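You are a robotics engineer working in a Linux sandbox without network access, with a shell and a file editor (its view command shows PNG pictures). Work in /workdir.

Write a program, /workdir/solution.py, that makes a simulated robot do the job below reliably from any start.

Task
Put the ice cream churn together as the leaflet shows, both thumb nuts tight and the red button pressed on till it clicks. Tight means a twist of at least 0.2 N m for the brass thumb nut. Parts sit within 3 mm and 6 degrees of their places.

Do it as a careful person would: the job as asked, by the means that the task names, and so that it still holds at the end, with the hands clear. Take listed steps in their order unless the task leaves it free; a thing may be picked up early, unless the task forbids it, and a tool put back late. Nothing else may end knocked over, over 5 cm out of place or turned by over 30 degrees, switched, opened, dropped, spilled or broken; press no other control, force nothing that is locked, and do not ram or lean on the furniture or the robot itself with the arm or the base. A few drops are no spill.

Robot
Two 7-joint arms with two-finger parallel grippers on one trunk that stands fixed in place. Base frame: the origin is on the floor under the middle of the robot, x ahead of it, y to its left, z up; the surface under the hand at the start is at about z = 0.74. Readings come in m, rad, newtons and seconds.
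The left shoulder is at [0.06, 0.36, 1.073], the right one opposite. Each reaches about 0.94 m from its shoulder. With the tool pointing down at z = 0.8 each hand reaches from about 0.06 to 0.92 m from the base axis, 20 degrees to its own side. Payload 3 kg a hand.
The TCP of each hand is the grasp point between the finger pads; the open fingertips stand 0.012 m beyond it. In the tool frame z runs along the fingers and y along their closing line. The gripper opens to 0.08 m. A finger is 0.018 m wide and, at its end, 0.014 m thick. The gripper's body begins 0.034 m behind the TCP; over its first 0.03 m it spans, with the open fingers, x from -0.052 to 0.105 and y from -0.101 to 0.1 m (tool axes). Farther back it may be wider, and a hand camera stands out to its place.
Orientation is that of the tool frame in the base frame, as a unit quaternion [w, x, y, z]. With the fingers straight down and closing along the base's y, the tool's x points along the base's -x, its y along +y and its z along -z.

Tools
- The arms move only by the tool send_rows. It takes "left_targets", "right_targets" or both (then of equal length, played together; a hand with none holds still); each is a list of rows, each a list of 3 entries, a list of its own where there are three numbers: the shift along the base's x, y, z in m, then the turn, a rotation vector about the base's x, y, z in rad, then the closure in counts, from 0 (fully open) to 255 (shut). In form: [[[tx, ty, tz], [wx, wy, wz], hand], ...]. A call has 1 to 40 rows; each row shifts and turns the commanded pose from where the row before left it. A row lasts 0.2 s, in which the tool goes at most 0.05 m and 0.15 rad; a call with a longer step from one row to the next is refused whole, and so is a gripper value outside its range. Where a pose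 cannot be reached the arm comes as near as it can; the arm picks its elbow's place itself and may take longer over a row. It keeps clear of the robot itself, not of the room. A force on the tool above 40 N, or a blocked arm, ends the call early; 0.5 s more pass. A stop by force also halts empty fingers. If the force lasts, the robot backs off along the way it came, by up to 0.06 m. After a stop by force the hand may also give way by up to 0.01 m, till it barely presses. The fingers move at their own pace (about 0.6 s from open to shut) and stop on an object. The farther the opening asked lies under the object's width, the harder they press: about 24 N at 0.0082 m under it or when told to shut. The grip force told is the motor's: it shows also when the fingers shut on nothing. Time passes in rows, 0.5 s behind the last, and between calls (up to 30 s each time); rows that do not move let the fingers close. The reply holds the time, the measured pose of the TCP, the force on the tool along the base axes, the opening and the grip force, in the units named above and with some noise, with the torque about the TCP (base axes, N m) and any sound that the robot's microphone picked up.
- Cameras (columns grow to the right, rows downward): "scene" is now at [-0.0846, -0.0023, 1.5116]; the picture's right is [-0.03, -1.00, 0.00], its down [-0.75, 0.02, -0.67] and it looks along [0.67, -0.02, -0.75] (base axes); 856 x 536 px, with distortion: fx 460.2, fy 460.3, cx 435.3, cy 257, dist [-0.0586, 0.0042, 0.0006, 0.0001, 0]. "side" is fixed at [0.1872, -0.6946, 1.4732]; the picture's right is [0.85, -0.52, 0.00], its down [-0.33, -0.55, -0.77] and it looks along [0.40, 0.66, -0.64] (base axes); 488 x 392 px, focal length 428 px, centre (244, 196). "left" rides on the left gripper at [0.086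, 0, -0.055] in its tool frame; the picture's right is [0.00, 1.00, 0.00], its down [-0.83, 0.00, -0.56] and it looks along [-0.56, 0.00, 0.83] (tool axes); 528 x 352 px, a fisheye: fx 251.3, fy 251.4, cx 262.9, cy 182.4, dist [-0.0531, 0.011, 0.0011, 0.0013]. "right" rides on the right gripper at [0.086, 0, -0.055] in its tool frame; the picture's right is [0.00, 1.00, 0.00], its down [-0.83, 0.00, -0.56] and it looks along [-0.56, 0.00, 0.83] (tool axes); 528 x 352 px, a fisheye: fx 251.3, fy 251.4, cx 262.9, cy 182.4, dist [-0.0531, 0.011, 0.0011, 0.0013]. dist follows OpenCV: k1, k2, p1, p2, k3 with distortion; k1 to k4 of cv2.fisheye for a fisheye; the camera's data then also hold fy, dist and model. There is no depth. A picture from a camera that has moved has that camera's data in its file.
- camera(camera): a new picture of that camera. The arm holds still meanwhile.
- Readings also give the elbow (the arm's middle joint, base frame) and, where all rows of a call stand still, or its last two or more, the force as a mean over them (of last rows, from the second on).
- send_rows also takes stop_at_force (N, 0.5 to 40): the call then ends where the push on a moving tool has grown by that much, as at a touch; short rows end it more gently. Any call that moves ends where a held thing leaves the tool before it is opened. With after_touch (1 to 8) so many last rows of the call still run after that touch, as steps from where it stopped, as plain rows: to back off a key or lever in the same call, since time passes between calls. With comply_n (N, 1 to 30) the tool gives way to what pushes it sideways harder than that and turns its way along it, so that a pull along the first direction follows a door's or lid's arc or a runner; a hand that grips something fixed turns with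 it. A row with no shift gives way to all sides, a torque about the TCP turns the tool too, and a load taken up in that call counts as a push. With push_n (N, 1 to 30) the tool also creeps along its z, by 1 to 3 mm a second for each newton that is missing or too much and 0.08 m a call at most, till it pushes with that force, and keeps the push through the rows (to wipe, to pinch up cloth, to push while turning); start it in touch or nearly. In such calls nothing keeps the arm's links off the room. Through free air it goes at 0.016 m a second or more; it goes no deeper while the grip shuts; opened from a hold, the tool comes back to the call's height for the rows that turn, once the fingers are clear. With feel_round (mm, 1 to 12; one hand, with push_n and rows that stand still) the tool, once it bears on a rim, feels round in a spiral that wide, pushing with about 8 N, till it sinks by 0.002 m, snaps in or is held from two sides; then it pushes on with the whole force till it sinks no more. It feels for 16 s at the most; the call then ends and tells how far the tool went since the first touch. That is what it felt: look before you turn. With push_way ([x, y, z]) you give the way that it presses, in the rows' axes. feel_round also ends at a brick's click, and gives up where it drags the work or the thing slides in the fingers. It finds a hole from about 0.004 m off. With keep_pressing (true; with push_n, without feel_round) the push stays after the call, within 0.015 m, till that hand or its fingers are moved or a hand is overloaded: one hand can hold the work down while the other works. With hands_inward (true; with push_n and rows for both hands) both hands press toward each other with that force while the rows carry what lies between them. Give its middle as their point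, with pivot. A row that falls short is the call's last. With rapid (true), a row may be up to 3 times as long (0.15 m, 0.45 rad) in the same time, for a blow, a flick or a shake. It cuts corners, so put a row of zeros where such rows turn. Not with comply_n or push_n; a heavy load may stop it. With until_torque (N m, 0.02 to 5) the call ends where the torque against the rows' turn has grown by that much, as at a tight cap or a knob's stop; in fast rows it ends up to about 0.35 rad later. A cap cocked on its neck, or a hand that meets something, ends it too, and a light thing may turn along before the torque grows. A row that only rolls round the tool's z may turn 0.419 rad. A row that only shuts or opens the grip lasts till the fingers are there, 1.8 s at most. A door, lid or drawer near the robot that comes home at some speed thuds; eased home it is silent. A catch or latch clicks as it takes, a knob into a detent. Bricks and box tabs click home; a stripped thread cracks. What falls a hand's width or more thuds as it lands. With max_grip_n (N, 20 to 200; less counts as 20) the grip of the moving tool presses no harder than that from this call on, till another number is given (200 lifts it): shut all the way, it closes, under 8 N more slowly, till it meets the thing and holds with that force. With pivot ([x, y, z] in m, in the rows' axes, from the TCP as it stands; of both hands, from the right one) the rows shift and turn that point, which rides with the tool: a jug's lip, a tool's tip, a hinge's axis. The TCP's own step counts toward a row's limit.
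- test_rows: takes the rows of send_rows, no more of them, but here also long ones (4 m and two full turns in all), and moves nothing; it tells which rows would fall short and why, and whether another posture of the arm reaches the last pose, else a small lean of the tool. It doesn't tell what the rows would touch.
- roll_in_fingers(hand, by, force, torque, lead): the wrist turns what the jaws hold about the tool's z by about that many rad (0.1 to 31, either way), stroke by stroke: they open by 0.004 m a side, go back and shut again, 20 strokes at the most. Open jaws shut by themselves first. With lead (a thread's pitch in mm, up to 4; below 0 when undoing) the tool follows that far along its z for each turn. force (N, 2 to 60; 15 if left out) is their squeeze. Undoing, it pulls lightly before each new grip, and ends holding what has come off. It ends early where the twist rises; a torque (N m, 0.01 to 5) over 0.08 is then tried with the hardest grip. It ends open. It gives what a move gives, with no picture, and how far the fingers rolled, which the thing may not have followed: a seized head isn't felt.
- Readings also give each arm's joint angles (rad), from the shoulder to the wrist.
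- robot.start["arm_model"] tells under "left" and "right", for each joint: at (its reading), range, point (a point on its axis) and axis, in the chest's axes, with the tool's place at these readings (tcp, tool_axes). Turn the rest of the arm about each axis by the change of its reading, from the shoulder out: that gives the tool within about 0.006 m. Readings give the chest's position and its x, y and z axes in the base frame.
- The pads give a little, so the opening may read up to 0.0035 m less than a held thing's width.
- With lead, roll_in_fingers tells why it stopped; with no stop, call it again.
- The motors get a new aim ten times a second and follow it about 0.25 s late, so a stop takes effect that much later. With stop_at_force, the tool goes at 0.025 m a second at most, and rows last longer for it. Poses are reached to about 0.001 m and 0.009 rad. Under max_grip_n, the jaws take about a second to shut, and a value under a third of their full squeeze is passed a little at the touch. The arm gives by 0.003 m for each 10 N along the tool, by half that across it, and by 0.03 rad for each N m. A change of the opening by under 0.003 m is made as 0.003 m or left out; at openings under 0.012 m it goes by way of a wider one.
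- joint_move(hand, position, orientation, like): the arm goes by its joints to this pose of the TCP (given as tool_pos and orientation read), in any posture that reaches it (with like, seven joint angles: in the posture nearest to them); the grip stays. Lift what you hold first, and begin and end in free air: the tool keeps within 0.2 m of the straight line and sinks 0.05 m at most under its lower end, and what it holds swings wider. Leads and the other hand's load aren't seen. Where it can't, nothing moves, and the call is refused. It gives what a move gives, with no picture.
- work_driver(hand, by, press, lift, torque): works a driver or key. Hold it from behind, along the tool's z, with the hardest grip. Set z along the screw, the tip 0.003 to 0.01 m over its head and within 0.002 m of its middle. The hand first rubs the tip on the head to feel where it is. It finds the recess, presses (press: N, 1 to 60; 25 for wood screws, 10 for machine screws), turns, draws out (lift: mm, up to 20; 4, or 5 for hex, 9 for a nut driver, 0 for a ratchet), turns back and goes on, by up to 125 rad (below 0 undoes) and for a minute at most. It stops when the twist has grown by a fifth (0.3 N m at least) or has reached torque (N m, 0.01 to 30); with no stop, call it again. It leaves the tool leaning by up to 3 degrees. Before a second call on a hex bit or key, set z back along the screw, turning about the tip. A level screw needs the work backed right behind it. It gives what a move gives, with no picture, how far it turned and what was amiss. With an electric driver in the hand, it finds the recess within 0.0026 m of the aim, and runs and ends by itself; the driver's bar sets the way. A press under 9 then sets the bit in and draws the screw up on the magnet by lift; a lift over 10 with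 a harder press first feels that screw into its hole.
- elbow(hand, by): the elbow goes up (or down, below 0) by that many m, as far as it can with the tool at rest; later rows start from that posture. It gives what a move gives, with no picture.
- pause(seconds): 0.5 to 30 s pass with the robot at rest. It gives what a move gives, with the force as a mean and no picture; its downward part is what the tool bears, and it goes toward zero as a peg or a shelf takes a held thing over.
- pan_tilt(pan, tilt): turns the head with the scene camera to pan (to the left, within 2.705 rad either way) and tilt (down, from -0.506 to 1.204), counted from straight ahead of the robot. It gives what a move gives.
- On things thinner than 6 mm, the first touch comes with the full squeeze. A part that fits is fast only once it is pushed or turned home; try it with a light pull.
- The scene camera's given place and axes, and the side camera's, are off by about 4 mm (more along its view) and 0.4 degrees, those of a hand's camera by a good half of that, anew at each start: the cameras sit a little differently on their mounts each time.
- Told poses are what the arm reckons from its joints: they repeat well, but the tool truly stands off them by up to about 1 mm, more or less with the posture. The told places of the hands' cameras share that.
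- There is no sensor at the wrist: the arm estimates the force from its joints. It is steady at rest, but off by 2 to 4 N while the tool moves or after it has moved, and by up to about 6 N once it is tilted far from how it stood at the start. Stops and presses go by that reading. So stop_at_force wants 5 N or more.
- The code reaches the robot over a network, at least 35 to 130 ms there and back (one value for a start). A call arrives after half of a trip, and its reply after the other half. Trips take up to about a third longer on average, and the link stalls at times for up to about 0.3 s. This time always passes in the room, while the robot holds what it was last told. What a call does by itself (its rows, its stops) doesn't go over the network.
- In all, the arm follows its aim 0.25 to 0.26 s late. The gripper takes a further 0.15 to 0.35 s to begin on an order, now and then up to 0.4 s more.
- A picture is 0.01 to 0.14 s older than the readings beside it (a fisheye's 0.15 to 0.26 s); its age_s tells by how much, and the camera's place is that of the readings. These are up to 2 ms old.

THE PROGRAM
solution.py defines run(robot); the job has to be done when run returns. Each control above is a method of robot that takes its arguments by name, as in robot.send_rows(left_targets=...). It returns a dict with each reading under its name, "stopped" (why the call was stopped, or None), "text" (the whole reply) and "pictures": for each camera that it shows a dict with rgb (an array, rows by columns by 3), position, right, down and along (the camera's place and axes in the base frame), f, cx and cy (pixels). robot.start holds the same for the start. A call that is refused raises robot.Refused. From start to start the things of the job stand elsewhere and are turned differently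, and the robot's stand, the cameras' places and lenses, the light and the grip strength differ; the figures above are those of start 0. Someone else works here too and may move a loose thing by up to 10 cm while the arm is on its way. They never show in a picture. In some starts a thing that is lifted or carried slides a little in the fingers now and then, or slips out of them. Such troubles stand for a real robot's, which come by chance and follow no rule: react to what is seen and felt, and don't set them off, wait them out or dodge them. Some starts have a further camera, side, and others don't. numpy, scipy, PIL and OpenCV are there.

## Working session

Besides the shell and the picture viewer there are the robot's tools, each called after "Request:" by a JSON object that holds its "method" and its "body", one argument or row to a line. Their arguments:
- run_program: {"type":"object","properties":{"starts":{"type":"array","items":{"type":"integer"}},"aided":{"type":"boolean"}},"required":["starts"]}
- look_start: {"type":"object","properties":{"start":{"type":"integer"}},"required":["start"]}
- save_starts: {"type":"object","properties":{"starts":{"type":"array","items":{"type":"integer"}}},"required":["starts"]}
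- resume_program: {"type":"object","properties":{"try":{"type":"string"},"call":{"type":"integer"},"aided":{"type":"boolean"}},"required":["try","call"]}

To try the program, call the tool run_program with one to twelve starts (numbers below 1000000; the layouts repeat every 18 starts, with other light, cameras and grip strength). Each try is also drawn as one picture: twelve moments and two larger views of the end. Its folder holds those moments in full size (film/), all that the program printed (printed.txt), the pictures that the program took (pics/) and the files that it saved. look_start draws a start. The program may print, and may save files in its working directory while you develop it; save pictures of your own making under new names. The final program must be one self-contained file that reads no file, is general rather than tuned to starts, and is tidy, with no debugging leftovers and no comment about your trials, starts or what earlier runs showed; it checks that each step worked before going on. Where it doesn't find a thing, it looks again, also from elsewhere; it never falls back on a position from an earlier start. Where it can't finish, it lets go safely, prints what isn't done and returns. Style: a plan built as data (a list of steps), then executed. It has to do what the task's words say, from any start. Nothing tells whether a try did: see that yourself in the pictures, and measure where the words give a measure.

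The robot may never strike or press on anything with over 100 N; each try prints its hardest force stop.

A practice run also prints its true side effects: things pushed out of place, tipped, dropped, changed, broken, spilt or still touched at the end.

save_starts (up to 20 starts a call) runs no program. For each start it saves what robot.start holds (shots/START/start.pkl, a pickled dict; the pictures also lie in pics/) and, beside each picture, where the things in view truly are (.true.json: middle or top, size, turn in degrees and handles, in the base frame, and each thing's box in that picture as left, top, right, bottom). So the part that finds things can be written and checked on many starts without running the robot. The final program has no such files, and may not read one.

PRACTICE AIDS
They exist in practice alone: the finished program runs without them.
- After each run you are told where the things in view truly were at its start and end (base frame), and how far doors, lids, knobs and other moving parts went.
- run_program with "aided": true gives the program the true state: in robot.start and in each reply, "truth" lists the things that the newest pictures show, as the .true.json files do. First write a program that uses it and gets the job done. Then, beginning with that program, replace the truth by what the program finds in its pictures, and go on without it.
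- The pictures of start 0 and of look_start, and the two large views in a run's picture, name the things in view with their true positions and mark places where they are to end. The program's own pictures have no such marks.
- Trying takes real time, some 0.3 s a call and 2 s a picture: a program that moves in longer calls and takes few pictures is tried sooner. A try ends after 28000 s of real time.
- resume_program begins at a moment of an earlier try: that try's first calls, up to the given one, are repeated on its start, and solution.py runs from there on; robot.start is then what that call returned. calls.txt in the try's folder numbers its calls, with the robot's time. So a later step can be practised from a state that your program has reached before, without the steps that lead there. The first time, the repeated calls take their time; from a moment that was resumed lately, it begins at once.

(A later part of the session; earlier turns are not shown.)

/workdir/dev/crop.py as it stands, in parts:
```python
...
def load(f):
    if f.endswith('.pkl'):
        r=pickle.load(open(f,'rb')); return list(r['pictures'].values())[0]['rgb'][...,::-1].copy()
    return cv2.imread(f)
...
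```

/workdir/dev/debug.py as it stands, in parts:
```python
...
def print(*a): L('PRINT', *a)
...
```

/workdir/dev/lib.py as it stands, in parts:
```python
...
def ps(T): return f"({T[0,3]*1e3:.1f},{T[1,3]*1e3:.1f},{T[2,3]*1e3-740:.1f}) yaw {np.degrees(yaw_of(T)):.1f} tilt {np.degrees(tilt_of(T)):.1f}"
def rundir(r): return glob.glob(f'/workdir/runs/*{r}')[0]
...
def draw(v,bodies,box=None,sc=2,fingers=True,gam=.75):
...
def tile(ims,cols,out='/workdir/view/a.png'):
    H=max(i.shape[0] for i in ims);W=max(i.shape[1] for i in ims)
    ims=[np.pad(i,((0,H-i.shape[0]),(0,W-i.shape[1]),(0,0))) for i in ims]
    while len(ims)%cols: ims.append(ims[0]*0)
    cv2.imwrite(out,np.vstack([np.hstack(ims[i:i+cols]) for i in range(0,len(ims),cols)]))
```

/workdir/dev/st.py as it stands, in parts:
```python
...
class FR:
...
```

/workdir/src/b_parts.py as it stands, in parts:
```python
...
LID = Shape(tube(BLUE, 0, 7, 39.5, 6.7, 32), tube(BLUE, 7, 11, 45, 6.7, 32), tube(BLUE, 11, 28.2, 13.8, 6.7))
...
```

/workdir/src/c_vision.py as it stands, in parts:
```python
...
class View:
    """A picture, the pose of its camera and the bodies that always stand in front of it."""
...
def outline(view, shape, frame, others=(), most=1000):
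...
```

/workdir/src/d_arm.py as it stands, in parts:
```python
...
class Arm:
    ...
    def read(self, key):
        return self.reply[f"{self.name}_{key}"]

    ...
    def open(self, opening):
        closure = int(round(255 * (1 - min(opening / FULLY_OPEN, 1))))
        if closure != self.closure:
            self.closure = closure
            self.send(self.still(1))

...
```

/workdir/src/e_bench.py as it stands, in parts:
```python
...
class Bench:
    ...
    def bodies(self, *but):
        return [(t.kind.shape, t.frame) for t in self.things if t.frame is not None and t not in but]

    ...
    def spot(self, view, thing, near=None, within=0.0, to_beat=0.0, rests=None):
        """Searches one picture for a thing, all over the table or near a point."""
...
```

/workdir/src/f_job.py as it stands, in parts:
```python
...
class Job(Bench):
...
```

```bash
cd /workdir; cat src/e_bench.py
```

```text
# ---------------------------------------------------------------- the workbench: finding, taking and carrying things

CRUISE_Z = TABLE_Z + 0.21  # empty hands cross the table no lower than this
LEANS = (0, -15, 15, -30, 30, -45, 45)


@dataclass(eq=False)
class Thing:
    name: str
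    kind: Kind
    frame: np.ndarray = None  # where it was last seen; None if that is unknown
    seat: np.ndarray = None   # its pose in the pail's frame, once it is put in
    fallen: bool = False      # whether it may lie otherwise than upright
    missed: list = field(default_factory=list)  # where a hand has looked for it in vain

    @property
    def middle(self):
        return apply(self.frame, self.kind.shape.centre)


@dataclass
class Transfer:
    cost: float
    arm: Arm
    grasp: Grasp
    goal: np.ndarray  # the thing in the base frame


class Bench:
    def __init__(self, robot):
        self.robot = robot
        self.arms = [Arm(robot, "left"), Arm(robot, "right")]
        names = ("pail", "leaflet", "carton", "lid", "bridge", "can", "paddle", "crank", "nut", "nut", "button")
        self.things = [Thing(name, KINDS[name]) for name in names]
        self.pail, self.parts = self.things[0], self.things[3:]
        self.table = []  # points at which things were seen to stand

    def named(self, name):
        return [thing for thing in self.things if thing.name == name]

    def loose(self):
        """The parts that lie about in known places."""
        held = [arm.thing for arm in self.arms]
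        return [part for part in self.parts if part.seat is None and part.frame is not None and part not in held]

    def riders(self, thing):
        """The parts that move with a thing."""
        return [part for part in self.parts if thing is self.pail and part.seat is not None]

    def place(self, thing, frame):
        thing.frame = frame
        for rider in self.riders(thing):
            rider.frame = None if frame is None else frame @ rider.seat
        if thing.seat is not None:
            thing.seat = inv(self.pail.frame) @ frame

    def bodies(self, *but):
        return [(t.kind.shape, t.frame) for t in self.things if t.frame is not None and t not in but]

    def surroundings(self, thing):
        """The bodies that stay where they are when a thing moves, and those that go with it."""
        riders = self.riders(thing)
        return self.bodies(thing, *riders), [(rider.kind.shape, rider.seat) for rider in riders]

    def cloud(self, thing):
        """Points on everything that does not move with this thing."""
        clouds = [apply(frame, shape.cloud) for shape, frame in self.surroundings(thing)[0]]
        return np.vstack([np.zeros((1, 3)), *clouds])

    def on_table(self, points):
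        return Delaunay(self.table, qhull_options="QJ").find_simplex(points) >= 0

    # -- finding

    def spot(self, view, thing, near=None, within=0.0, to_beat=0.0, rests=None):
        """Searches one picture for a thing, all over the table or near a point."""
        def allowed(point, margin):
            if near is not None:
                return apart(point, near) < within + margin
            if not kind.grips:
                return 0.8 - margin < point[0] < 1.3 + margin and abs(point[1]) < 0.7 + margin
            return 0.25 - margin < point[0] < 1.03 + margin and abs(point[1]) < 0.68 + margin and \
                all(apart(point, place) > 0.02 - margin for place in thing.missed)

        kind, obstacles = thing.kind, cKDTree(self.cloud(thing))
        distance = 1.35 * (view.eye[2] - TABLE_Z) if near is None else np.linalg.norm(view.eye - near)
        for frame, quality in detect(view, kind, rests or kind.rests(thing.fallen), *self.surroundings(thing),
                                     allowed, distance):
            crowded = np.mean(obstacles.query(apply(frame, kind.shape.cloud))[0] < 5 * MM) > 0.15
            if quality > max(kind.sure, to_beat) and (rests or not crowded):
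                stands = thing.frame is not None and tilt_of(frame) + tilt_of(thing.frame) < 0.5
                self.place(thing, untwisted(frame, thing.frame, kind.period) if stands and kind.grips else frame)
                self.table += [frame[:2, 3]] if kind.grips and not thing.fallen else []
                return True
        return False

    def survey(self):
        """Looks over the whole table from the head, with the arms out of the way."""
        for arm in self.arms:
            self.park(arm)
        self.robot.pan_tilt(pan=0.05, tilt=0.8)
        view = View(self.robot.camera(camera="scene")["pictures"]["scene"])
        for thing in self.things:
            if thing.frame is None and thing.seat is None:
                self.spot(view, thing, to_beat=thing.kind.sure + 0.1 * (thing in self.parts))

    def lookouts(self):
        """Poses from which a hand's camera sees the table from other sides."""
        middle = self.pail.frame[:3, 3] if self.pail.frame is not None else np.array([0.62, 0, 0])
        for ahead, aside, yaw in ((0.05, 0.17, 1.3), (0.0, 0.36, 0.6), (-0.2, 0.1, 0.0), (-0.2, 0.45, 0.0),
                                  (0.1, 0.3, 2.6)):
            for arm in self.arms:
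                tool = pose((middle[0] + ahead, middle[1] + aside * arm.side, 1.05), rot(z=-yaw * arm.side) @ DOWN)
                yield arm, arm.drawn_in(tool, 0.04)

    def find(self, things):
        """Makes sure that the places of these things are known."""
        def missing():
            return [thing for thing in things if thing.frame is None]

        if missing():
            self.survey()
        for arm, tool in self.lookouts():
            if missing():
                self.travel(arm, tool)
                view = arm.look()
                for thing in missing():
                    if thing.seat is None:
                        self.spot(view, thing)
        for thing in missing():
            thing.missed.clear()
            thing.fallen = True
            raise Mishap(f"the {thing.name} is nowhere to be seen")

    def refine(self, view, thing):
        """Measures a thing in a close picture, and searches around if it isn't where it was. Gives how far it is."""
        kind, before, near = thing.kind, thing.frame, thing.middle
        frame, quality = fit_resting(view, kind.shape, before, *self.surroundings(thing))
        self.place(thing, untwisted(frame, before, kind.period))
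        if quality < kind.sure + 0.15 and not self.spot(view, thing, near, 0.04, quality) and quality < kind.sure:
            if not self.spot(view, thing, near, 0.14):
                self.place(thing, None)
                thing.missed.append(before[:3, 3])
                raise Mishap(f"the {thing.name} is not where it was")
        return apart(thing.frame, before)

    def glance_around(self, view, thing):
        """Brings the places of a thing's neighbours up to date, as far as the picture shows them."""
        for part in self.loose():
            if part is not thing and apart(part.middle, thing.middle) < 0.25:
                if outline(view, part.kind.shape, part.frame, self.bodies(part), 100).seen > 0.7:
                    any(self.spot(view, part, part.middle, within, part.kind.sure + 0.1) for within in (0.03, 0.12))

    def look_at(self, point, height=0.25, turn=0.0):
        """Takes a picture from the handiest hand, held over a point and turned by about so much. Gives both."""
        def effort(choice):
            arm, tool = choice
            turned = abs(arm.lean_and_yaw(tool)[1] - arm.lean_and_yaw(arm.aim)[1])
            return arm.strain(tool) + 30 * apart(tool, point) + apart(tool, arm.aim) + 0.3 * abs(turned - turn)

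        arm, tool = min(((arm, arm.drawn_in(pose((*point[:2], TABLE_Z + height), rot(z=yaw) @ DOWN), 0.012))
                         for arm in self.arms for yaw in arm.lean_and_yaw(arm.aim)[1] + np.radians(ANY_TURN)), key=effort)
        self.travel(arm, at_height(tool, self.headroom(arm, [tool], 0.02)[0]))
        return arm, arm.look()

    def inspect(self, thing):
        _, view = self.look_at(thing.middle)
        self.refine(view, thing)
        self.glance_around(view, thing)

    # -- moving among the things

    def park(self, arm):
        if np.linalg.norm((arm.tool - arm.home)[:3, 3]) > 0.02:
            arm.follow(self.route(arm, arm.home), 0.048)
            arm.straighten()

    def make_way_for(self, arm):
        self.park(self.arms[arm is self.arms[0]])

    def travel(self, arm, goal):
        self.make_way_for(arm)
        arm.follow(self.route(arm, goal), 0.025 if arm.thing else 0.048)
        if not arm.thing:
            arm.open(FULLY_OPEN)

    def headroom(self, arm, path, margin):
        """For each pose, the least height from which the hand and its load are clear of everything."""
        points = self.cloud(arm.thing)
        obstacles, opening = cKDTree(points), arm.width if arm.thing else FULLY_OPEN
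        load = apply(arm.hold, arm.thing.kind.shape.cloud[::2]) if arm.thing else np.zeros((1, 3))

        def clear(tool):
            carried = apply(tool, load)
            return min(hand_over_table(tool, opening), carried[:, 2].min() - TABLE_Z) >= margin and \
                obstacles.query(carried, distance_upper_bound=margin)[0].min() >= margin and \
                arm.clearance(tool, opening, points) >= margin

        lifts = np.arange(0, 0.4, 0.008)
        return np.array([tool[2, 3] + next((lift for lift in lifts if clear(shifted(tool, lift * UP))), lifts[-1])
                         for tool in path])

    def route(self, arm, goal):
        """Straight up, across and down. A load goes no higher than it has to."""
        path = [arm.aim, *arm.between(arm.aim, goal, 0.015 if arm.thing else 0.04, 0.13)]
        if arm.thing:
            path = [at_height(tool, min(arm.aim[2, 3], goal[2, 3])) for tool in path]
        elif apart(arm.aim, goal) > 0.05:
            path = [at_height(tool, max(tool[2, 3], CRUISE_Z)) for tool in path]
        heights = np.pad(self.headroom(arm, path, 0.012 if arm.thing else 0.02), 1, "edge")
        heights = np.max([heights[:-2], heights[1:-1], heights[2:]], axis=0)
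        heights = np.minimum(np.maximum.accumulate(heights), np.maximum.accumulate(heights[::-1])[::-1])
        return [*map(at_height, path, heights), goal]

    # -- choosing a grasp

    @staticmethod
    def awkwardness(arm, tool, opening, points, margin=5 * MM):
        """The cost of bringing the hand down to a pose; infinite if it would touch something."""
        over = backed_off(tool)
        cost = max(arm.strain(tool), arm.strain(at_height(over, max(tool[2, 3] + 0.1, CRUISE_Z))))
        if cost == np.inf or hand_over_table(tool, opening) < MM:
            return np.inf
        room = FAR
        for frame in (tool, over, shifted(over, 0.03 * UP), shifted(over, 0.06 * UP)):
            room = min(room, arm.clearance(frame, opening, points))
            if room < margin:
                return np.inf
        return cost + 2 * (1 - room / FAR) ** 2

    def takings(self, thing, grasps, margin=5 * MM):
        """The (arm, grasp) pairs by which a thing can be taken where it lies."""
        points = self.cloud(thing)
        return ((arm, grasp) for grasp in grasps for arm in self.arms
                if self.awkwardness(arm, thing.frame @ grasp.frame, grasp.gape, points, margin) < np.inf)

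    def transfers(self, thing, start, goals, takings, gap=24 * MM, margin=8 * MM):
        """All ways for one hand to bring a thing from start to one of the goals, the easiest first."""
        points, costs, found = self.cloud(thing), {}, []
        for arm, grasp in takings:
            taking = self.awkwardness(arm, start @ grasp.frame, grasp.gape, points)
            for goal in goals if taking < np.inf else ():
                tool = goal @ grasp.frame
                key = arm, *np.round(tool, 3).ravel()
                if key not in costs:
                    costs[key] = self.awkwardness(arm, tool, grasp.width + gap, points, margin)
                if costs[key] < np.inf:
                    turn = arm.lean_and_yaw(tool)[1] - arm.lean_and_yaw(start @ grasp.frame)[1]
                    found.append(Transfer(taking + costs[key] + 0.1 * abs(turn), arm, grasp, goal))
        return sorted(found, key=lambda transfer: transfer.cost)

    def first_reachable(self, thing, transfers):
        for transfer in transfers[:3] + transfers[3::len(transfers) // 8 + 1]:
            self.make_way_for(transfer.arm)
            ends = [frame @ transfer.grasp.frame for frame in (thing.frame, transfer.goal)]
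            over = [shifted(tool, 0.1 * UP) for tool in ends]
            if transfer.arm.can_follow([over[0], ends[0], *over, ends[1]]):
                return transfer
        return None

    def in_reach(self, frame, spare):
        return {arm for arm in self.arms if arm.forearm(pose((*frame[:2, 3], CRUISE_Z + 0.05), DOWN))[1] > spare}

    # -- taking and letting go

    def take(self, thing, arm, grasp):
        hover = shifted(backed_off(thing.frame @ grasp.frame), 0.015 * UP)
        hover = at_height(hover, self.headroom(arm, [hover], 0.02)[0])
        self.travel(arm, hover)
        view = arm.look()
        moved = self.refine(view, thing)
        self.glance_around(view, thing)
        tool = thing.frame @ grasp.frame
        if moved > 0.03 or np.linalg.norm(rotvec(inv(tool) @ hover)) > 0.6 or \
                self.awkwardness(arm, tool, grasp.gape, self.cloud(thing), 2 * MM) == np.inf:
            raise Mishap(f"the {thing.name} does not lie as it did")
        arm.open(grasp.gape)
        arm.follow([at_height(backed_off(tool), hover[2, 3]), backed_off(tool)], 0.02)
        if self.refine(arm.look(), thing) > 5 * MM:
            raise Mishap(f"the {thing.name} has moved")
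        arm.settle(thing.frame @ grasp.frame, 0.8 * MM)
        arm.open(0)
        arm.thing, arm.hold, arm.width = thing, inv(arm.tool) @ thing.frame, grasp.width
        arm.send(arm.still(1))
        arm.hold = inv(arm.tool) @ self.measure(arm.look(), thing, slack_of((3, 3, 0.1), (0.1, 0.1, 5)))[0]

    def measure(self, view, thing, slack, axes=None, reaches=(6, 4, 2.5, 1.5)):
        frame, quality = fit(view, thing.kind.shape, thing.frame, self.bodies(thing), slack, axes, reaches)
        return untwisted(frame, thing.frame, thing.kind.period), quality

    def check_hold(self, arm, view):
        """Measures how the thing sits in the fingers. That it has slid is believed only where it clearly shows."""
        thing, tool = arm.thing, arm.tool
        thing.frame = tool @ arm.hold
        firm, quality = self.measure(view, thing, slack_of((1, 0.3, 0.1), (0.2, 0.2, 2)), tool)
        slid, evidence = self.measure(view, thing, slack_of((4, 0.5, 4), (1, 8, 5)), tool, (16, 10, 6, 4, 2.5, 1.5))
        thing.frame = slid if evidence > quality + 0.05 else firm
        arm.hold = inv(tool) @ thing.frame

    def let_go(self, arm, gap=24 * MM):
        thing, arm.thing = arm.thing, None
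        self.place(thing, arm.tool @ arm.hold)
        arm.open(arm.width + gap)

    def free_places(self, thing, towards):
        """For each spot of the table with room for a thing, its upright poses there; the handiest spot first."""
        grid = np.mgrid[0.3:0.85:0.025, -0.5:0.55:0.025].reshape(2, -1).T
        grid = grid[self.on_table(grid)]
        points = self.cloud(thing)
        footprints = cKDTree(points[:, :2])
        room = footprints.query(grid)[0]
        elbow_room = cKDTree(points[points[:, 2] > TABLE_Z + 0.04, :2]).query(grid)[0]
        way = np.linalg.norm(grid - thing.frame[:2, 3], axis=1) + np.linalg.norm(grid - towards[:2], axis=1)
        order = np.argsort(way + 4 * np.maximum(0.08 - room, 0) + 3 * np.maximum(0.14 - elbow_room, 0))
        for spot in grid[order][room[order] > 0.05]:
            places = [pose((*spot, TABLE_Z), rot(z=yaw_of(thing.frame) + k * np.pi / 4)) for k in range(8)]
            places = [p for p in places if footprints.query(apply(p, thing.kind.shape.cloud)[:, :2])[0].min() > 0.025]
            if places:
                yield places

    def set_down(self, arm, goal):
        """Stands the thing in the fingers on the table."""
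        thing = arm.thing
        self.travel(arm, shifted(goal, 0.015 * UP) @ inv(arm.hold))
        self.check_hold(arm, arm.look())
        tool = goal @ inv(arm.hold)
        tool = shifted(tool, max(2 * MM - hand_over_table(tool, FULLY_OPEN), 0) * UP)
        arm.follow([shifted(tool, 5 * MM * UP)], 0.01)
        arm.lower(tool[2, 3] - MM)
        self.let_go(arm)
        self.place(thing, goal)
        arm.follow([backed_off(arm.aim)], 0.015)

    def move(self, thing, transfers):
        """Takes a thing to another place on the table by one of these ways. Tells whether any was in reach."""
        transfer = self.first_reachable(thing, transfers)
        if transfer:
            self.take(thing, transfer.arm, transfer.grasp)
            self.set_down(transfer.arm, transfer.goal)
        return bool(transfer)

    def put_back(self, arm):
        """Stands what the fingers hold on a free place of the table."""
        thing, points = arm.thing, self.cloud(arm.thing)
        thing.frame = arm.tool @ arm.hold
        for place in itertools.chain.from_iterable(self.free_places(thing, arm.shoulder)):
            if self.awkwardness(arm, shifted(place, 0.01 * UP) @ inv(arm.hold), FULLY_OPEN, points) < np.inf:
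                return self.set_down(arm, place)
        raise Mishap(f"there is no room to put the {thing.name} down")

    def upend(self, thing):
        """Tips a fallen part by about a quarter turn towards upright. Tells whether there was a way."""
        wanted = 0 if tilt_of(thing.frame) < 2 else np.pi / 2
        tips = [(arm, grasp, rot(*angle * (thing.frame @ grasp.frame)[:3, 1]) @ thing.frame[:3, :3])
                for arm, grasp in self.takings(thing, thing.kind.grasps(range(-165, 181, 15)))
                for angle in np.radians((-90, -75, 75, 90)) if abs((thing.frame @ grasp.frame)[2, 1]) < 0.15]
        for places in itertools.islice(self.free_places(thing, thing.middle), 0, 30, 5):
            transfers = []
            for arm, grasp, turn in tips:
                if abs(tilt_of(turn) - wanted) < 0.29:
                    goals = [thing.kind.shape.grounded(place @ pose(rotation=turn)) for place in places]
                    transfers += self.transfers(thing, thing.frame, goals, [(arm, grasp)])
            if self.move(thing, sorted(transfers, key=lambda transfer: transfer.cost)):
                self.inspect(thing)
                return True
        return False
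```

```bash
cd /workdir; cat src/f_job.py; cat dev/debug.py dev/build.sh
```

```text
# ---------------------------------------------------------------- the job

THREAD_LEAD = 1.0 * MM / (2 * np.pi)  # per radian
TIGHT = 0.2    # N m
PRESS = 28.0   # N
STROKE = 2.2   # how far the wrist is wound to either side (rad)


@dataclass
class Step:
    part: str
    onto: str            # the part that guides it
    seat: tuple          # where it ends, in the pail's frame (mm)
    entry: float         # the height at which it begins to engage (mm)
    rest: float          # the height down to which the fingers bring it (mm)
    turns: tuple = ANY_TURN  # its possible turns in the pail's frame (degrees)
    spins: tuple = None  # the grasps that suit, if not all
    gap: float = 12      # by how much the fingers open to let it go (mm)
    wiggle: float = 0    # the turn to try where it does not go on at once (degrees)
    fasten: object = None
    thing: Thing = None  # the part that this step has put on
    turned: float = 0    # how far that has been screwed down (rad)

    def seats(self, pail):
        return [pail @ pose(np.r_[self.seat[:2], self.rest] * MM, rot(z=np.radians(turn))) for turn in self.turns]

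    def holds(self, seat):
        """Whether a part at this pose in the pail's frame sits in its place, fastened or not."""
        highest = self.rest if self.fasten else self.seat[2]
        return apart(seat, np.array(self.seat) * MM) < 3 * MM and tilt_of(seat) < np.radians(5) and \
            self.seat[2] - 3 < seat[2, 3] / MM < highest + 3


class Job(Bench):
    # -- getting a part into a hand that reaches its seat

    def get_ready(self):
        """Finds everything, and measures the pail from near by."""
        self.find([self.pail, *self.parts])
        self.inspect(self.pail)

    def workable(self, frame, spare):
        """Whether, with the pail at this pose, the hands would reach all of it and the parts beside it."""
        if not all(self.in_reach(frame @ pose((x * MM, 0, 0)), spare) for x in (STUD_X, -STUD_X, 0)):
            return False
        before = self.pail.frame
        self.place(self.pail, frame)
        free = all(any(self.takings(part, part.kind.grasps(LEANS), spare / 2)) for part in self.loose()
                   if apart(part.middle, frame) < 0.2 and not part.fallen)
        self.place(self.pail, before)
        return free

    def make_room(self):
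        """Slides the pail by an ear, but only where that is needed and helps, and no farther than it takes."""
        pail, start, obstacles = self.pail, self.pail.frame, cKDTree(self.cloud(self.pail))
        if self.workable(start, 0.012):
            return
        moves = np.mgrid[-0.12:0.031:0.015, -0.09:0.091:0.015, -0.9:0.91:0.45].reshape(3, -1).T
        for move in sorted(moves, key=lambda m: np.linalg.norm(m * (1, 1, 0.1))):
            path = [pose(start[:3, 3] + (x, y, 0), rot(z=turn) @ start[:3, :3])
                    for x, y, turn in np.linspace(move / 12, move, 12)]
            if not self.on_table(path[-1][:2, 3]) or not self.workable(path[-1], 0.024) or \
                    any(obstacles.query(apply(frame, PAIL.cloud[::5]))[0].min() < 0.012 for frame in path[::-3]):
                continue
            transfer = self.first_reachable(
                pail, self.transfers(pail, start, path[-1:], self.takings(pail, pail.kind.grasps()), margin=5 * MM))
            if transfer:
                arm = transfer.arm
                self.take(pail, arm, transfer.grasp)
                try:
                    arm.follow([at_height(frame @ transfer.grasp.frame, arm.aim[2, 3]) for frame in path], 0.01)
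                finally:
                    if arm.thing:
                        self.let_go(arm)
                return self.inspect(pail)

    def direct(self, step, thing, start):
        takings = itertools.product(self.arms, thing.kind.grasps(spins=step.spins, grips=1))
        return self.transfers(thing, start, step.seats(self.pail.frame), takings, step.gap * MM, 0.3 * MM)

    def relay(self, step, thing):
        """Sets a part down where a hand that reaches its seat can take it. Tells whether there was a way."""
        takings, seat = list(self.takings(thing, thing.kind.grasps(LEANS))), step.seats(self.pail.frame)[0]
        hands = {arm for arm, _ in takings}, self.in_reach(seat, 0.008)
        spots = (places for places in self.free_places(thing, seat[:3, 3])
                 if all(arms & self.in_reach(places[0], 0.03) for arms in hands))
        for places in itertools.islice(spots, 0, 24, 3):
            transfers = self.transfers(thing, thing.frame, places, takings)
            best = {id(transfer.goal): transfer for transfer in reversed(transfers)}.values()
            onward = [(t, self.direct(step, thing, t.goal)) for t in (best if thing.kind.period > 1 else transfers[:1])]
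            ranked = sorted(((t.cost + then[0].cost, t) for t, then in onward if then), key=lambda pair: pair[0])
            if self.move(thing, [transfer for _, transfer in ranked]):
                return True
        return False

    def fetch(self, step):
        """Takes the step's part; gives the arm and the part's goal in the pail's frame."""
        loose = [thing for thing in self.named(step.part) if thing.seat is None]
        self.find([self.pail, *loose])
        seat = step.seats(self.pail.frame)[0][:3, 3]
        opposite = 2 * self.pail.frame[:3, 3] - seat
        thing = min(loose, key=lambda t: apart(t.frame, seat) - apart(t.frame, opposite))
        for _ in range(5):
            self.make_room()
            transfer = self.first_reachable(thing, self.direct(step, thing, thing.frame))
            if transfer:
                self.take(thing, transfer.arm, transfer.grasp)
                return transfer.arm, inv(self.pail.frame) @ transfer.goal
            if not (self.upend(thing) if tilt_of(thing.frame) > 1 else self.relay(step, thing)):
                break
        self.inspect(thing)
        raise Mishap(f"no hand can bring the {thing.name} to the pail")

    # -- putting it on

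    def check_churn(self, view, guide):
        """Measures the pail and the part on it that guides the next one; gives by how much the pail has moved."""
        moved = self.refine(view, self.pail)
        self.place(self.pail, PAIL.grounded(self.measure(view, self.pail, slack_of((2, 2, 0.3), (0, 0, 2)))[0]))
        if guide is not self.pail:
            frame, quality = self.measure(view, guide, slack_of((1.5, 1.5, 0.1), (0, 0, 3)))
            if quality > 0.45:
                self.place(guide, frame)
        return moved

    def tool_for(self, step, arm, goal, height):
        """The pose of the tool that holds the part upright at a height (mm), in line with its guide."""
        guide = self.named(step.onto)[0]
        if guide is not self.pail:
            keyed = wrap(yaw_of(guide.seat), guide.kind.period) if step.wiggle else 0
            goal = pose(guide.seat[:3, 3], rot(z=keyed)) @ goal
        return self.pail.frame @ at_height(goal, height * MM) @ inv(arm.hold)

    def sight(self, step, arm):
        """Measures the part in the fingers and the churn in one picture; gives by how much the pail has moved."""
        view = arm.look()
        self.check_hold(arm, view)
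        return self.check_churn(view, self.named(step.onto)[0])

    def insert(self, step, arm, goal):
        """Lowers the part to its place. Where it bears too soon, it is lifted a little, sighted anew and tried again."""
        spots = [(0, 0), (0, 0), *ring(0.9, 0, 6)[[0, 3, 1, 4, 2, 5]], *ring(1.8, 0, 8)]
        nearby = [pose((*np.multiply(spot, MM), 0)) for spot in spots]
        for k, turn in enumerate((1, -1, 2, -2, 3, -3) if step.wiggle else ()):
            nearby.insert(2 + 2 * k, pose(rotation=rot(z=np.radians(turn * step.wiggle))))
        level, tries = step.entry, list(nearby)
        while tries:
            aside = goal @ tries.pop(0)
            if self.sight(step, arm) > 4 * MM:
                raise Mishap("the pail has moved")
            home = self.tool_for(step, arm, aside, step.rest)
            if arm.clearance(home, arm.width, self.cloud(arm.thing)) <= 0:
                raise Mishap(f"the {step.part} has slid too far in the fingers")
            arm.settle(self.tool_for(step, arm, aside, level + 2.5), lever=arm.thing.kind.shape.radius * bool(step.wiggle))
            lands = step.rest == step.seat[2] or step.fasten
            left = (arm.lower(home[2, 3] - 2 * MM * bool(lands)) - home[2, 3]) / MM
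            if left < 2.5:
                return
            if step.rest + left < level - 3:
                level, tries = step.rest + left, nearby[1:]
            arm.follow([shifted(arm.aim, 4 * MM * UP)])
        raise Mishap(f"the {step.part} does not go on")

    def put_on(self, step):
        arm, goal = self.fetch(step)
        for _ in range(3):
            self.travel(arm, self.tool_for(step, arm, goal, step.entry + 14))
            if self.sight(step, arm) < 4 * MM:
                break
        arm.follow([self.tool_for(step, arm, goal, step.entry + height) for height in (14, 5)], 0.01)
        self.insert(step, arm, goal)
        thing = arm.thing
        self.let_go(arm, step.gap * MM)
        step.thing, thing.seat = thing, upright(inv(self.pail.frame) @ thing.frame)
        self.place(thing, self.pail.frame @ at_height(thing.seat, (step.rest if step.fasten else step.seat[2]) * MM))
        arm.follow([backed_off(arm.aim)], 0.015)

    def confirm(self, step):
        """Checks that the step's part sits in its place, if need be from another side. Gives the arm over it."""
        thing = step.thing
        for turn in (0, 1.6):
            arm, view = self.look_at(thing.frame[:3, 3], max(step.entry, 150) * MM + 0.035, turn)
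            self.check_churn(view, self.pail)
            frame, quality = self.measure(view, thing, slack_of((1.5, 1.5, 1.5), (0.5, 0.5, 10)))
            if quality > 0.5 and step.holds(inv(self.pail.frame) @ frame):
                self.place(thing, upright(frame if step.fasten else at_height(frame, thing.frame[2, 3])))
                return arm
        raise Astray(thing, "does not sit in its place")

    # -- fastening

    def screw_down(self, step, arm):
        """Runs a nut down its stud in long strokes, then nudges it on till the wrist has twice felt it tight."""
        nut, grasp = step.thing, step.thing.kind.grasps()[0]
        thread, tight = (step.rest - step.seat[2]) * MM / THREAD_LEAD, 0
        arm.width = grasp.width
        arm.open(arm.width + step.gap * MM)
        while tight < 2:
            left = thread - step.turned
            if left < -10:
                step.turned = thread
                raise Mishap("the nut does not get tight")
            self.place(nut, at_height(nut.frame, TABLE_Z + step.seat[2] * MM + max(left, 0) * THREAD_LEAD))
            stroke = np.clip(left - 1, 0.2, 2 * STROKE)
            place = apply(nut.frame, grasp.frame[:3, 3])
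            if arm.wound - stroke < -STROKE - 0.1 or arm.tool[2, 3] > place[2] + 0.01:
                arm.roll(STROKE - arm.wound, 0.4)
                arm.settle(pose(place, arm.aim[:3, :3]), 0.7 * MM, 0)
            arm.open(0)
            if not arm.grips():
                arm.open(arm.width + step.gap * MM)
                raise Astray(nut, "is not on its stud")
            turn = arm.roll(-stroke, np.clip(stroke / 5, 0.04, 0.28), THREAD_LEAD * (left > 0), until_torque=0.35)
            step.turned -= turn
            self.place(nut, nut.frame @ pose(rotation=rot(z=turn)))
            loaded = arm.read("torque")[2]
            arm.open(arm.width + step.gap * MM)
            tight += loaded - arm.read("torque")[2] >= TIGHT
        arm.follow([backed_off(arm.aim)], 0.015)

    def click_on(self, step, arm):
        """Presses the button home with the shut fingertips."""
        top = apply(step.thing.frame, (0, 0, BUTTON.corners[:, 2].max() + FINGERTIP))
        arm.open(0)
        arm.settle(pose(top + 5 * MM * UP, arm.aim[:3, :3]), lever=0)
        arm.lower(top[2] - 0.018, PRESS, MM)
        clicked = arm.heard("click")
        arm.follow([backed_off(arm.aim)], 0.015)
        return clicked

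    # -- one step of the plan

    def do(self, step):
        if step.thing is None:
            self.put_on(step)
        self.find([self.pail])
        arm = self.confirm(step)
        if step.fasten:
            step.fasten(self, step, arm)
            self.confirm(step)
            if step.thing.seat[2, 3] > (step.seat[2] + 2) * MM:
                raise Mishap(f"the {step.part} is not all the way down")

    def trace(self, step, thing):
        """Finds out where a part has got to: into its place after all, onto the table or onto the churn."""
        near = np.append(thing.middle[:2], TABLE_Z)
        step.thing = thing.frame = thing.seat = None
        thing.fallen = True
        _, view = self.look_at(near, 0.28)
        if apart(near, self.pail.frame) < 0.15:
            self.refine(view, self.pail)
            for height in (step.seat[2], step.rest, step.entry):
                seat = at_height(step.seats(self.pail.frame)[0], TABLE_Z + height * MM)
                if self.spot(view, thing, seat[:3, 3], 0.04, rests=[(seat, thing.kind.period)]):
                    if step.holds(inv(self.pail.frame) @ thing.frame):
                        step.thing, thing.seat = thing, inv(self.pail.frame) @ thing.frame
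                    return
        step.turned = 0
        self.spot(view, thing, near, 0.25)

    def recover(self, step, mishap):
        for arm in self.arms:
            if arm.thing:
                self.put_back(arm)
        if isinstance(mishap, Astray) and mishap.thing is not self.pail:
            self.trace(step, mishap.thing)

    def attempt(self, step, tries=10):
        """Does a step, recovering from what goes wrong on the way. Tells whether it is done."""
        last = None
        for _ in range(tries):
            try:
                self.recover(step, last)
                if not self.riders(self.pail):
                    self.get_ready()
                self.do(step)
                return True
            except (Mishap, self.robot.Refused) as mishap:
                print(f"{step.part}: {mishap}")
                last = mishap
        return False

    def withdraw(self):
        """Puts down what is still held and takes the hands clear."""
        for arm in sorted(self.arms, key=lambda arm: arm.thing is None):
            try:
                if arm.thing:
                    self.put_back(arm)
                self.park(arm)
            except (Mishap, self.robot.Refused) as mishap:
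                print(mishap)


def make_plan():
    nut = dict(part="nut", onto="pail", entry=150, rest=140, gap=10, fasten=Job.screw_down)
    return [
        Step("can", "pail", (0, 0, 12), entry=24, rest=12, gap=6),
        Step("paddle", "can", (0, 0, 16), entry=100, rest=16, turns=(0, 90, 180, 270), gap=20),
        Step("lid", "paddle", (0, 0, 93.5), entry=179, rest=124),
        Step("bridge", "pail", (0, 0, 126), entry=179, rest=126, turns=(0, 180), spins=(90, 270), wiggle=0.6),
        Step(seat=(STUD_X, 0, 134), **nut),
        Step(seat=(-STUD_X, 0, 134), **nut),
        Step("crank", "paddle", (0, 0, 152), entry=179, rest=152, turns=(90, 270), spins=(0,), wiggle=5),
        Step("button", "paddle", (0, 0, 168), entry=179, rest=172.5, fasten=Job.click_on),
    ]


def run(robot):
    job, plan = Job(robot), make_plan()
    undone = list(itertools.dropwhile(job.attempt, plan))
    job.withdraw()
    print("Not done: " + ", ".join(step.part for step in undone) if undone else "The churn is put together.")

# ======== development logging
import time as _time, traceback as _tb, pickle as _pk, re as _re, sys as _sys
np.set_printoptions(precision=2, suppress=True, linewidth=200)
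cv2.setNumThreads(1)
_log = open('log.txt', 'w'); _print = print
def L(*a): _print(*a, file=_log, flush=True)
def print(*a): L('PRINT', *a)
_SN = {id(k.shape): n for n, k in KINDS.items()}
_TN = {'wooden churn pail':'pail','churn can':'can','churn paddle':'paddle','blue can lid':'lid','red churn bridge':'bridge','churn crank':'crank','brass thumb nut':'nut','red crank button':'button'}
def _ps(T): return f"({T[0,3]*1e3:.1f},{T[1,3]*1e3:.1f},{T[2,3]*1e3-740:.1f}) yaw {np.degrees(yaw_of(T)):.1f} tilt {np.degrees(tilt_of(T)):.1f}"
class _Robot:
    def __init__(s, r): s.r = r; s.start = r.start; s.Refused = r.Refused; s.n = 0; s.seen = set(); s.job = None
    def __getattr__(s, name):
        def call(**k):
            _dump(s)
            r = getattr(s.r, name)(**k); s.n += 1
            h = k.get('hand') or ('left' if 'left_targets' in k else 'right' if 'right_targets' in k else None)
            o = {a: (len(b) if 'targets' in a else b) for a, b in k.items()}
            who = [f.name for f in _tb.extract_stack()[:-1] if f.filename.endswith('solution.py') and f.name not in ('run','send','follow','call','w','<lambda>','<genexpr>','do','attempt')][-3:]
            t = f"#{s.n} {name.replace('send_rows','')} {'>'.join(who)} {str(o).replace('_targets','').replace(chr(39),'')}"
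            if h and h + '_tool_pos' in r:
                p = np.array(r[h + '_tool_pos']) * 1e3
                t += f" t={r['clock']} ({p[0]:.1f},{p[1]:.1f},{p[2]-740:.1f}) F{r[h+'_force']} Tz{r[h+'_torque'][2]} o={r[h+'_opening']*1e3:.1f} g={r[h+'_grip_force']} q7={','.join('%.1f'%a for a in r[h+'_joint angles'])}"
            ex = [l for l in r['text'].split('\n') if not _re.match(r'(left|right)(_| joints)|chest|head|clock|taken|stops so far', l)]
            L(t.replace(', ', ','), ' | '.join(ex).replace("the force on the tool changed by as much as was asked; the commanded pose now lies on the row's line, as far along as the tool got", 'touch'))
            if name == 'camera':
                _pk.dump(r['pictures'][k['camera']], open(f'v{s.n:03d}.pk', 'wb'))
            for x in r.get('truth', []):
                key = (x['name'], *x['centre'], x['yaw'], x['tilt'])
                if x['name'] in _TN and key not in s.seen:
                    s.seen.add(key); L(f"      TRUE {_TN[x['name']]} ({x['centre'][0]*1e3:.0f},{x['centre'][1]*1e3:.0f}) z {x['foot_top_z'][0]*1e3-740:.0f}..{x['foot_top_z'][1]*1e3-740:.0f} yaw {x['yaw']} tilt {x['tilt']}")
            return r
        return call
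_states = open('states.pk', 'wb')
def _dump(s):
    j = s.job
    if j is None: return
    plain = lambda o: {k: v for k, v in vars(o).items() if k not in ('robot', 'reply', 'kind', 'thing', 'arms', 'things', 'pail', 'views')}
    _pk.dump((s.n, plain(j), [plain(t) for t in j.things], [(plain(a), j.things.index(a.thing) if a.thing else None) for a in j.arms]), _states); _states.flush()
def restore(robot, run, n):
    import glob
    f = open(glob.glob(f'/workdir/runs/*{run}')[0] + '/states.pk', 'rb')
    while True:
        x = _pk.load(f)
        if x[0] == n: break
    robot.n = n
    if 'left_tool_pos' not in robot.start: robot.start = robot.pause(seconds=.5)
    robot.start = dict(robot.start, arm_model=_pk.load(open('/workdir/shots/0/start.pkl', 'rb'))['arm_model'])
    j = Job(robot); vars(j).update(x[1])
    for t, d in zip(j.things, x[2]): vars(t).update(d)
    for a, (d, k) in zip(j.arms, x[3]): vars(a).update(d); a.thing = None if k is None else j.things[k]
    return j
_init = Job.__init__
def _i(s, robot): _init(s, robot); robot.job = s
Job.__init__ = _i
_fit = fit
def fit(view, shape, frame, others, slack, axes=None, reaches=(6, 4, 2.5, 1.5), riders=()):
    F, q = _fit(view, shape, frame, others, slack, axes, reaches, riders)
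    who = _sys._getframe(2).f_code.co_name
    if who not in ('detect', '<listcomp>'):
        A = np.eye(3) if axes is None else axes[:3, :3].T; piv = frame[:3, 3] if axes is None else axes[:3, 3]
        L(f"    fit {who} {_SN.get(id(shape))} q={q:.2f} {_ps(F)} d={(A@(apply(F@inv(frame),piv)-piv)*1e3).round(1)} r={(A@np.degrees(rotvec(F@inv(frame)))).round(1)}")
        if who == 'confirm': L('PRINT SEATED', _SN.get(id(shape)), (inv(_R.job.pail.frame) @ F)[:3, 3] * 1000, round(q, 2))
        v = view; _pk.dump((_R.n, who, _SN.get(id(shape)), frame, F, q, v.frame, [(_SN.get(id(a)), b) for a, b in [*others, *((s, F @ T) for s, T in riders)]], [b for a, b in v.screens], slack, axes), _fits); _fits.flush()
    return F, q
_open = Arm.open
def _o(s, opening):
    before, shut = s.read('torque')[2], s.closure == 255
    _open(s, opening)
    f = _sys._getframe(1)
    if shut and opening and f.f_code.co_name == 'screw_down': L('PRINT TWIST', round(f.f_locals['thread'] - f.f_locals['step'].turned, 1), round(before - s.read('torque')[2], 2))
Arm.open = _o
_fits = open('fits.pk', 'wb')
_detect = detect
def detect(view, kind, *a):
    t = _time.process_time(); r = _detect(view, kind, *a)
    L(f"    detect {_SN.get(id(kind.shape))} {_time.process_time()-t:.1f}s", '; '.join(f'{q:.2f} {_ps(F)}' for F, q in r[:2])); return r
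_cal = Arm.calibrate
def _c(view, fingers):
    C = _cal(view, fingers); L('    calib', C[:3, 3] * 1e3, np.degrees(rotvec(C))); return C
Arm.calibrate = staticmethod(_c)
_run = run
def run(robot):
    global _R
    _R = _Robot(robot)
    try: _run(_R)
    except BaseException: L(_tb.format_exc())
    _dump(_R); L('END cpu', _time.process_time())
#!/bin/bash
# build.sh [debug [extra.py]]
cd /workdir; cat src/*.py > solution.py
[ -n "$1" ] && cat $2 dev/debug.py >> solution.py
python3 -c "import ast;ast.parse(open('/workdir/solution.py').read())"; wc -l solution.py
```

```bash
cd /workdir; cat dev/t_scene.py dev/fake.py dev/sm.py dev/st.py dev/lib.py dev/ov.py dev/lg.py; nproc
```

```text
# detection of chosen kinds in the survey pictures of runs, against truth
exec(open('/workdir/dev/st.py').read())
import json,time
TN={'wooden churn pail':'pail','churn can':'can','churn paddle':'paddle','blue can lid':'lid','red churn bridge':'bridge','churn crank':'crank','brass thumb nut':'nut','red crank button':'button','churn leaflet':'leaflet'}
LF={3:(1.012,.164),4:(1.019,.042),5:(.989,-.113),12:(1.033,-.012),13:(1.071,-.113)}
_d=detect; last=[]
def detect(*a):
    r=_d(*a); last[:]=r; return r
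seen=set()
for d in sorted(sum((glob.glob(f'/workdir/runs/{b}_*') for b in sys.argv[1:]),[]),key=lambda d:int(d.split('start')[1])):
    s=int(d.split('start')[1])
    if s in seen: continue
    seen.add(s); T=[]
    for f in glob.glob(f'/workdir/shots/{s%18}/pics/*.true.json'):
        x=json.load(open(f)); T+=[(TN.get(t['name']),t['centre'][:2]) for t in (x if isinstance(x,list) else x['things'])]
    if s%18 in LF: T.append(('leaflet',LF[s%18]))
    v=View(pickle.load(open(sorted(glob.glob(d+'/v*.pk'))[0],'rb'))); j=Job(FR()); out=[]; t0=time.process_time()
    for t in j.things:
        ok=j.spot(v,t); err=lambda F:min([apart(apply(F,t.kind.shape.centre*(t.name!='leaflet')),np.array(c))*1e3 for n,c in T if n==t.name],default=-1)
        good=max([q for F,q in last if err(F)<30],default=0); bad=max([q for F,q in last if err(F)>=30],default=0)
        out.append(f"{t.name[:3]}{'' if ok and err(t.frame)<30 else '-' if not ok else '!!%d'%err(t.frame)} {good*100:.0f}/{bad*100:.0f}")
    print(s,' '.join(out),'%.0fs'%(time.process_time()-t0))
# smoke test: perfect kinematic robot that only has the start pictures
import sys,os,pickle,numpy as np
from scipy.spatial.transform import Rotation as Ro
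os.makedirs('/tmp/fk',exist_ok=True); os.chdir('/tmp/fk')
class Fake:
    class Refused(Exception): pass
    def __init__(s,n): s.start=pickle.load(open(f'/workdir/shots/{n}/start.pkl','rb')); s.st=dict(s.start,text='')
    def send_rows(s,**k):
        for h in ('left','right'):
            for d,w,g in k.get(h+'_targets',[]):
                assert np.linalg.norm(d)<=.05 and np.linalg.norm(w)<=.15,(d,w)
                s.st[h+'_tool_pos']=list(np.add(s.st[h+'_tool_pos'],d)); s.st[h+'_orientation']=list(np.roll((Ro.from_rotvec(w)*Ro.from_quat(np.roll(s.st[h+'_orientation'],-1))).as_quat(),1)); s.st[h+'_opening']=.08*(1-g/255)
        return dict(s.st)
    def camera(s,camera): return dict(text='',pictures={camera:s.start['pictures'][camera]})
    def __getattr__(s,n): return lambda **k:dict(s.st)
sys.path.insert(0,'/workdir'); import solution; solution.run(Fake(int(sys.argv[1])))
# sm.py NNN : one-line summaries of a batch
import sys,glob,re
for d in sorted(glob.glob(f'/workdir/runs/{sys.argv[1]}_*'),key=lambda d:int(d.split('start')[1])):
    out=[];n=0;pecks=0;tw=[]
    for l in open(d+'/log.txt'):
        m=re.match(r'#(\d+)',l); n=int(m[1]) if m else n
        if re.search(r'insert \{',l): pecks+=1
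        if re.search(r'set_down>lower',l): out.append('relay')
        if re.search(r'make_room \{',l): out.append(f'SLIDE@{n}')
        if 'joint_move' in l: out.append('jm')
        if 'heard' in l: out.append(re.search(r'heard: ([^|\n]*)',l)[1].strip())
        if l.startswith('PRINT TWIST'): tw.append(l.split()[2:]); continue
        if l.startswith('PRINT SEATED'):
            v=re.findall(r'-?\d+\.?\d*(?:e[-+]\d+)?',l); out.append(l.split()[2][:3]+(f' p{pecks}' if pecks else '')+(' '+','.join('%.1f'%float(x) for x in v[:3])+' q'+v[-1][1:] if len(sys.argv)>2 else '')+(f' T@{tw[-1][0]}:'+','.join(t[1].replace('0.','.') for t in tw if abs(float(t[1]))>.07) if tw else '')); pecks=0; tw=[]
        elif l.startswith('PRINT'): out.append(f'!{n} '+l[6:].strip().replace('the ','')+(f' p{pecks}' if pecks else '')); pecks=0
        elif re.match(r'\S*(Error|Exit|Refused|Mishap)',l): out.append(f'!!{n} '+l.strip()[:150]+(f' p{pecks}' if pecks else ''))
        elif l.startswith('END'): out.append('cpu%d'%float(l.split()[-1]))
    print(d.split('start')[1]+':','; '.join(out))
exec(open('/workdir/dev/lib.py').read())
class FR:
    class Refused(Exception): pass
    def __init__(s): s.start=pickle.load(open('/workdir/shots/0/start.pkl','rb'))
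def state(run,n):
    f=open(rundir(run)+'/states.pk','rb')
    while True:
        x=pickle.load(f)
        if x[0]>=n: break
    j=Job(FR()); vars(j).update(x[1])
    for t,d in zip(j.things,x[2]): vars(t).update(d)
    for a,(d,k) in zip(j.arms,x[3]): vars(a).update(d); a.thing=None if k is None else j.things[k]
    return j
def show(j):
    for t in j.things: print('  ',t.name,None if t.frame is None else ps(t.frame))
import sys,glob,pickle,os
for f in sorted(glob.glob('/workdir/src/*.py')): exec(open(f).read())
np.set_printoptions(precision=2, suppress=True, linewidth=200)
def ps(T): return f"({T[0,3]*1e3:.1f},{T[1,3]*1e3:.1f},{T[2,3]*1e3-740:.1f}) yaw {np.degrees(yaw_of(T)):.1f} tilt {np.degrees(tilt_of(T)):.1f}"
def rundir(r): return glob.glob(f'/workdir/runs/*{r}')[0]
def shape_named(n): return KINDS[n].shape if n in KINDS else globals().get(n or '')
def fits_of(r):
    f=open(rundir(r)+'/fits.pk','rb'); out=[]
    while True:
        try: x=pickle.load(f)
        except EOFError: return out
        out.append(dict(zip('n who name before after q cam others screens slack axes'.split(),x),run=r))
def view_of(f):
    v=View(pickle.load(open(f"{rundir(f['run'])}/v{f['n']:03d}.pk",'rb'))); v.frame=f['cam']
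    v.screens=list(zip([*FINGERS.values(),PALM],f['screens'])); return v
def others_of(f): return [(shape_named(n),T) for n,T in f['others'] if n]
def draw(v,bodies,box=None,sc=2,fingers=True,gam=.75):
    x0,y0,x1,y1=box or (0,0,*v.size)
    im=cv2.resize(np.pad(v.rgb,((200,200),(200,200),(0,0)))[y0+200:y1+200,x0+200:x1+200],None,fx=sc,fy=sc,interpolation=cv2.INTER_CUBIC).clip(0,255)
    im=(255*(im/255)**gam).astype(np.uint8)[...,::-1].copy()
    cols=[(0,255,0),(0,255,255),(255,255,0),(255,0,255),(0,128,255),(255,255,255)]
    scr=v.screens
    for k,(s,T) in enumerate(bodies+(scr[:2] if fingers else [])):
        v.screens=[b for b in scr if b[1] is not T]
        e=outline(v,s,T,[b for b in bodies if b[1] is not T])
        for p in e.pixels: cv2.circle(im,tuple(np.rint(((p-(x0,y0)+.5)*sc-.5)*16).astype(int).tolist()),int(8+2*sc),cols[k%6],-1,cv2.LINE_AA,4)
    v.screens=scr
    return im
def tile(ims,cols,out='/workdir/view/a.png'):
    H=max(i.shape[0] for i in ims);W=max(i.shape[1] for i in ims)
    ims=[np.pad(i,((0,H-i.shape[0]),(0,W-i.shape[1]),(0,0))) for i in ims]
    while len(ims)%cols: ims.append(ims[0]*0)
    cv2.imwrite(out,np.vstack([np.hstack(ims[i:i+cols]) for i in range(0,len(ims),cols)]))
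# ov.py cols run:n[:x0:y0:x1:y1:scale][r] ...   overlay of the last fit made on picture n (r: raw)
exec(open('/workdir/dev/lib.py').read())
cv2.imwrite('/workdir/view/a.png',np.zeros((8,8,3),np.uint8))
ims=[]
for a in sys.argv[2:]:
    raw=a.endswith('r'); r,n,*b=a.rstrip('r').split(':'); b=list(map(int,b))
    r=r.replace('/','_start')
    n=min((int(f[-7:-3].strip('v')) for f in glob.glob(rundir(r)+'/v*.pk')),key=lambda k:abs(k-int(n)-.1))
    F=[f for f in fits_of(r) if f['n']==n]
    if F and not raw: f=F[-1]; v=view_of(f); B=[(shape_named(f['name']),f['after'])]+others_of(f)
    else: v=View(pickle.load(open(f'{rundir(r)}/v{n:03d}.pk','rb'))); B=[]
    im=draw(v,B,b[:4] if len(b)>1 else None,b[-1] if b else 1); cv2.putText(im,r.split('start')[1]+':%d'%n,(3,15),0,.5,(0,255,255),1); ims.append(im)
tile(ims,int(sys.argv[1]))
# lg.py run from to [skip-regex]
import sys,re,glob
f=glob.glob(f'/workdir/runs/*{sys.argv[1]}/log.txt')[0]; a,b=int(sys.argv[2]),int(sys.argv[3]); skip=sys.argv[4] if len(sys.argv)>4 else 'ZZZZ'
n=0; out=[]
for l in open(f):
    m=re.match(r'#(\d+)',l); n=int(m[1]) if m else n
    if not a<=n<=b or re.search(' camera |>park|every row is in|'+skip,l): continue
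    l=re.sub(r' q7=\S+| t=\S+|the commanded pose is now the measured one|\((left|right) hand\)','',l.strip()); l=re.sub(' +',' ',l)
    if not m: l=f' {n} '+l
    if '>settle' in l:
        k=len(out)
        while k and 'TRUE' in out[k-1]: k-=1
        if k and '>settle' in out[k-1]: out=out[:k-1]
    out.append(l[:420])
print('\n'.join(out))
2
```

```bash
cd /workdir; cat > /tmp/t7.py <<'E'
exec(open('/workdir/dev/st.py').read())
_d=detect; last=[]
def detect(*a):
    r=_d(*a); last[:]=r; return r
d=rundir('015_start7')
v=View(pickle.load(open(sorted(glob.glob(d+'/v*.pk'))[0],'rb'))); j=Job(FR())
for t in j.things[:4]:
    ok=j.spot(v,t); print(t.name,ok)
for F,q in last:
    e=outline(v,LID,F,j.bodies(t)); print(ps(F),q,len(e.points),e.seen)
tile([draw(v,j.bodies(),None,1)],1)
E
python3 /tmp/t7.py; timeout 200 python3 dev/fake.py 3; grep -E "PRINT|Error|Traceback" /tmp/fk/log.txt | head -20
```

```text
pail True
leaflet True
carton True
lid True
(1021.6,533.5,0.0) yaw -3.3 tilt 0.0 1.0 18 0.26865671641791045
(505.8,414.0,0.0) yaw 0.4 tilt 0.0 0.8536585365853658 82 1.0
(505.4,412.6,0.0) yaw 1.5 tilt 0.0 0.8313253012048193 83 1.0
(450.2,318.1,0.0) yaw 0.0 tilt 0.0 0.0 81 1.0
(593.1,280.8,0.0) yaw -0.0 tilt 0.0 0.0 83 1.0
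PRINT can: the pail is not in the fingers
PRINT can: the pail is not in the fingers
PRINT can: the pail is not in the fingers
PRINT can: the pail is not in the fingers
PRINT can: the pail is not in the fingers
PRINT can: the pail is not in the fingers
PRINT can: the pail is not in the fingers
PRINT can: the pail is not in the fingers
```

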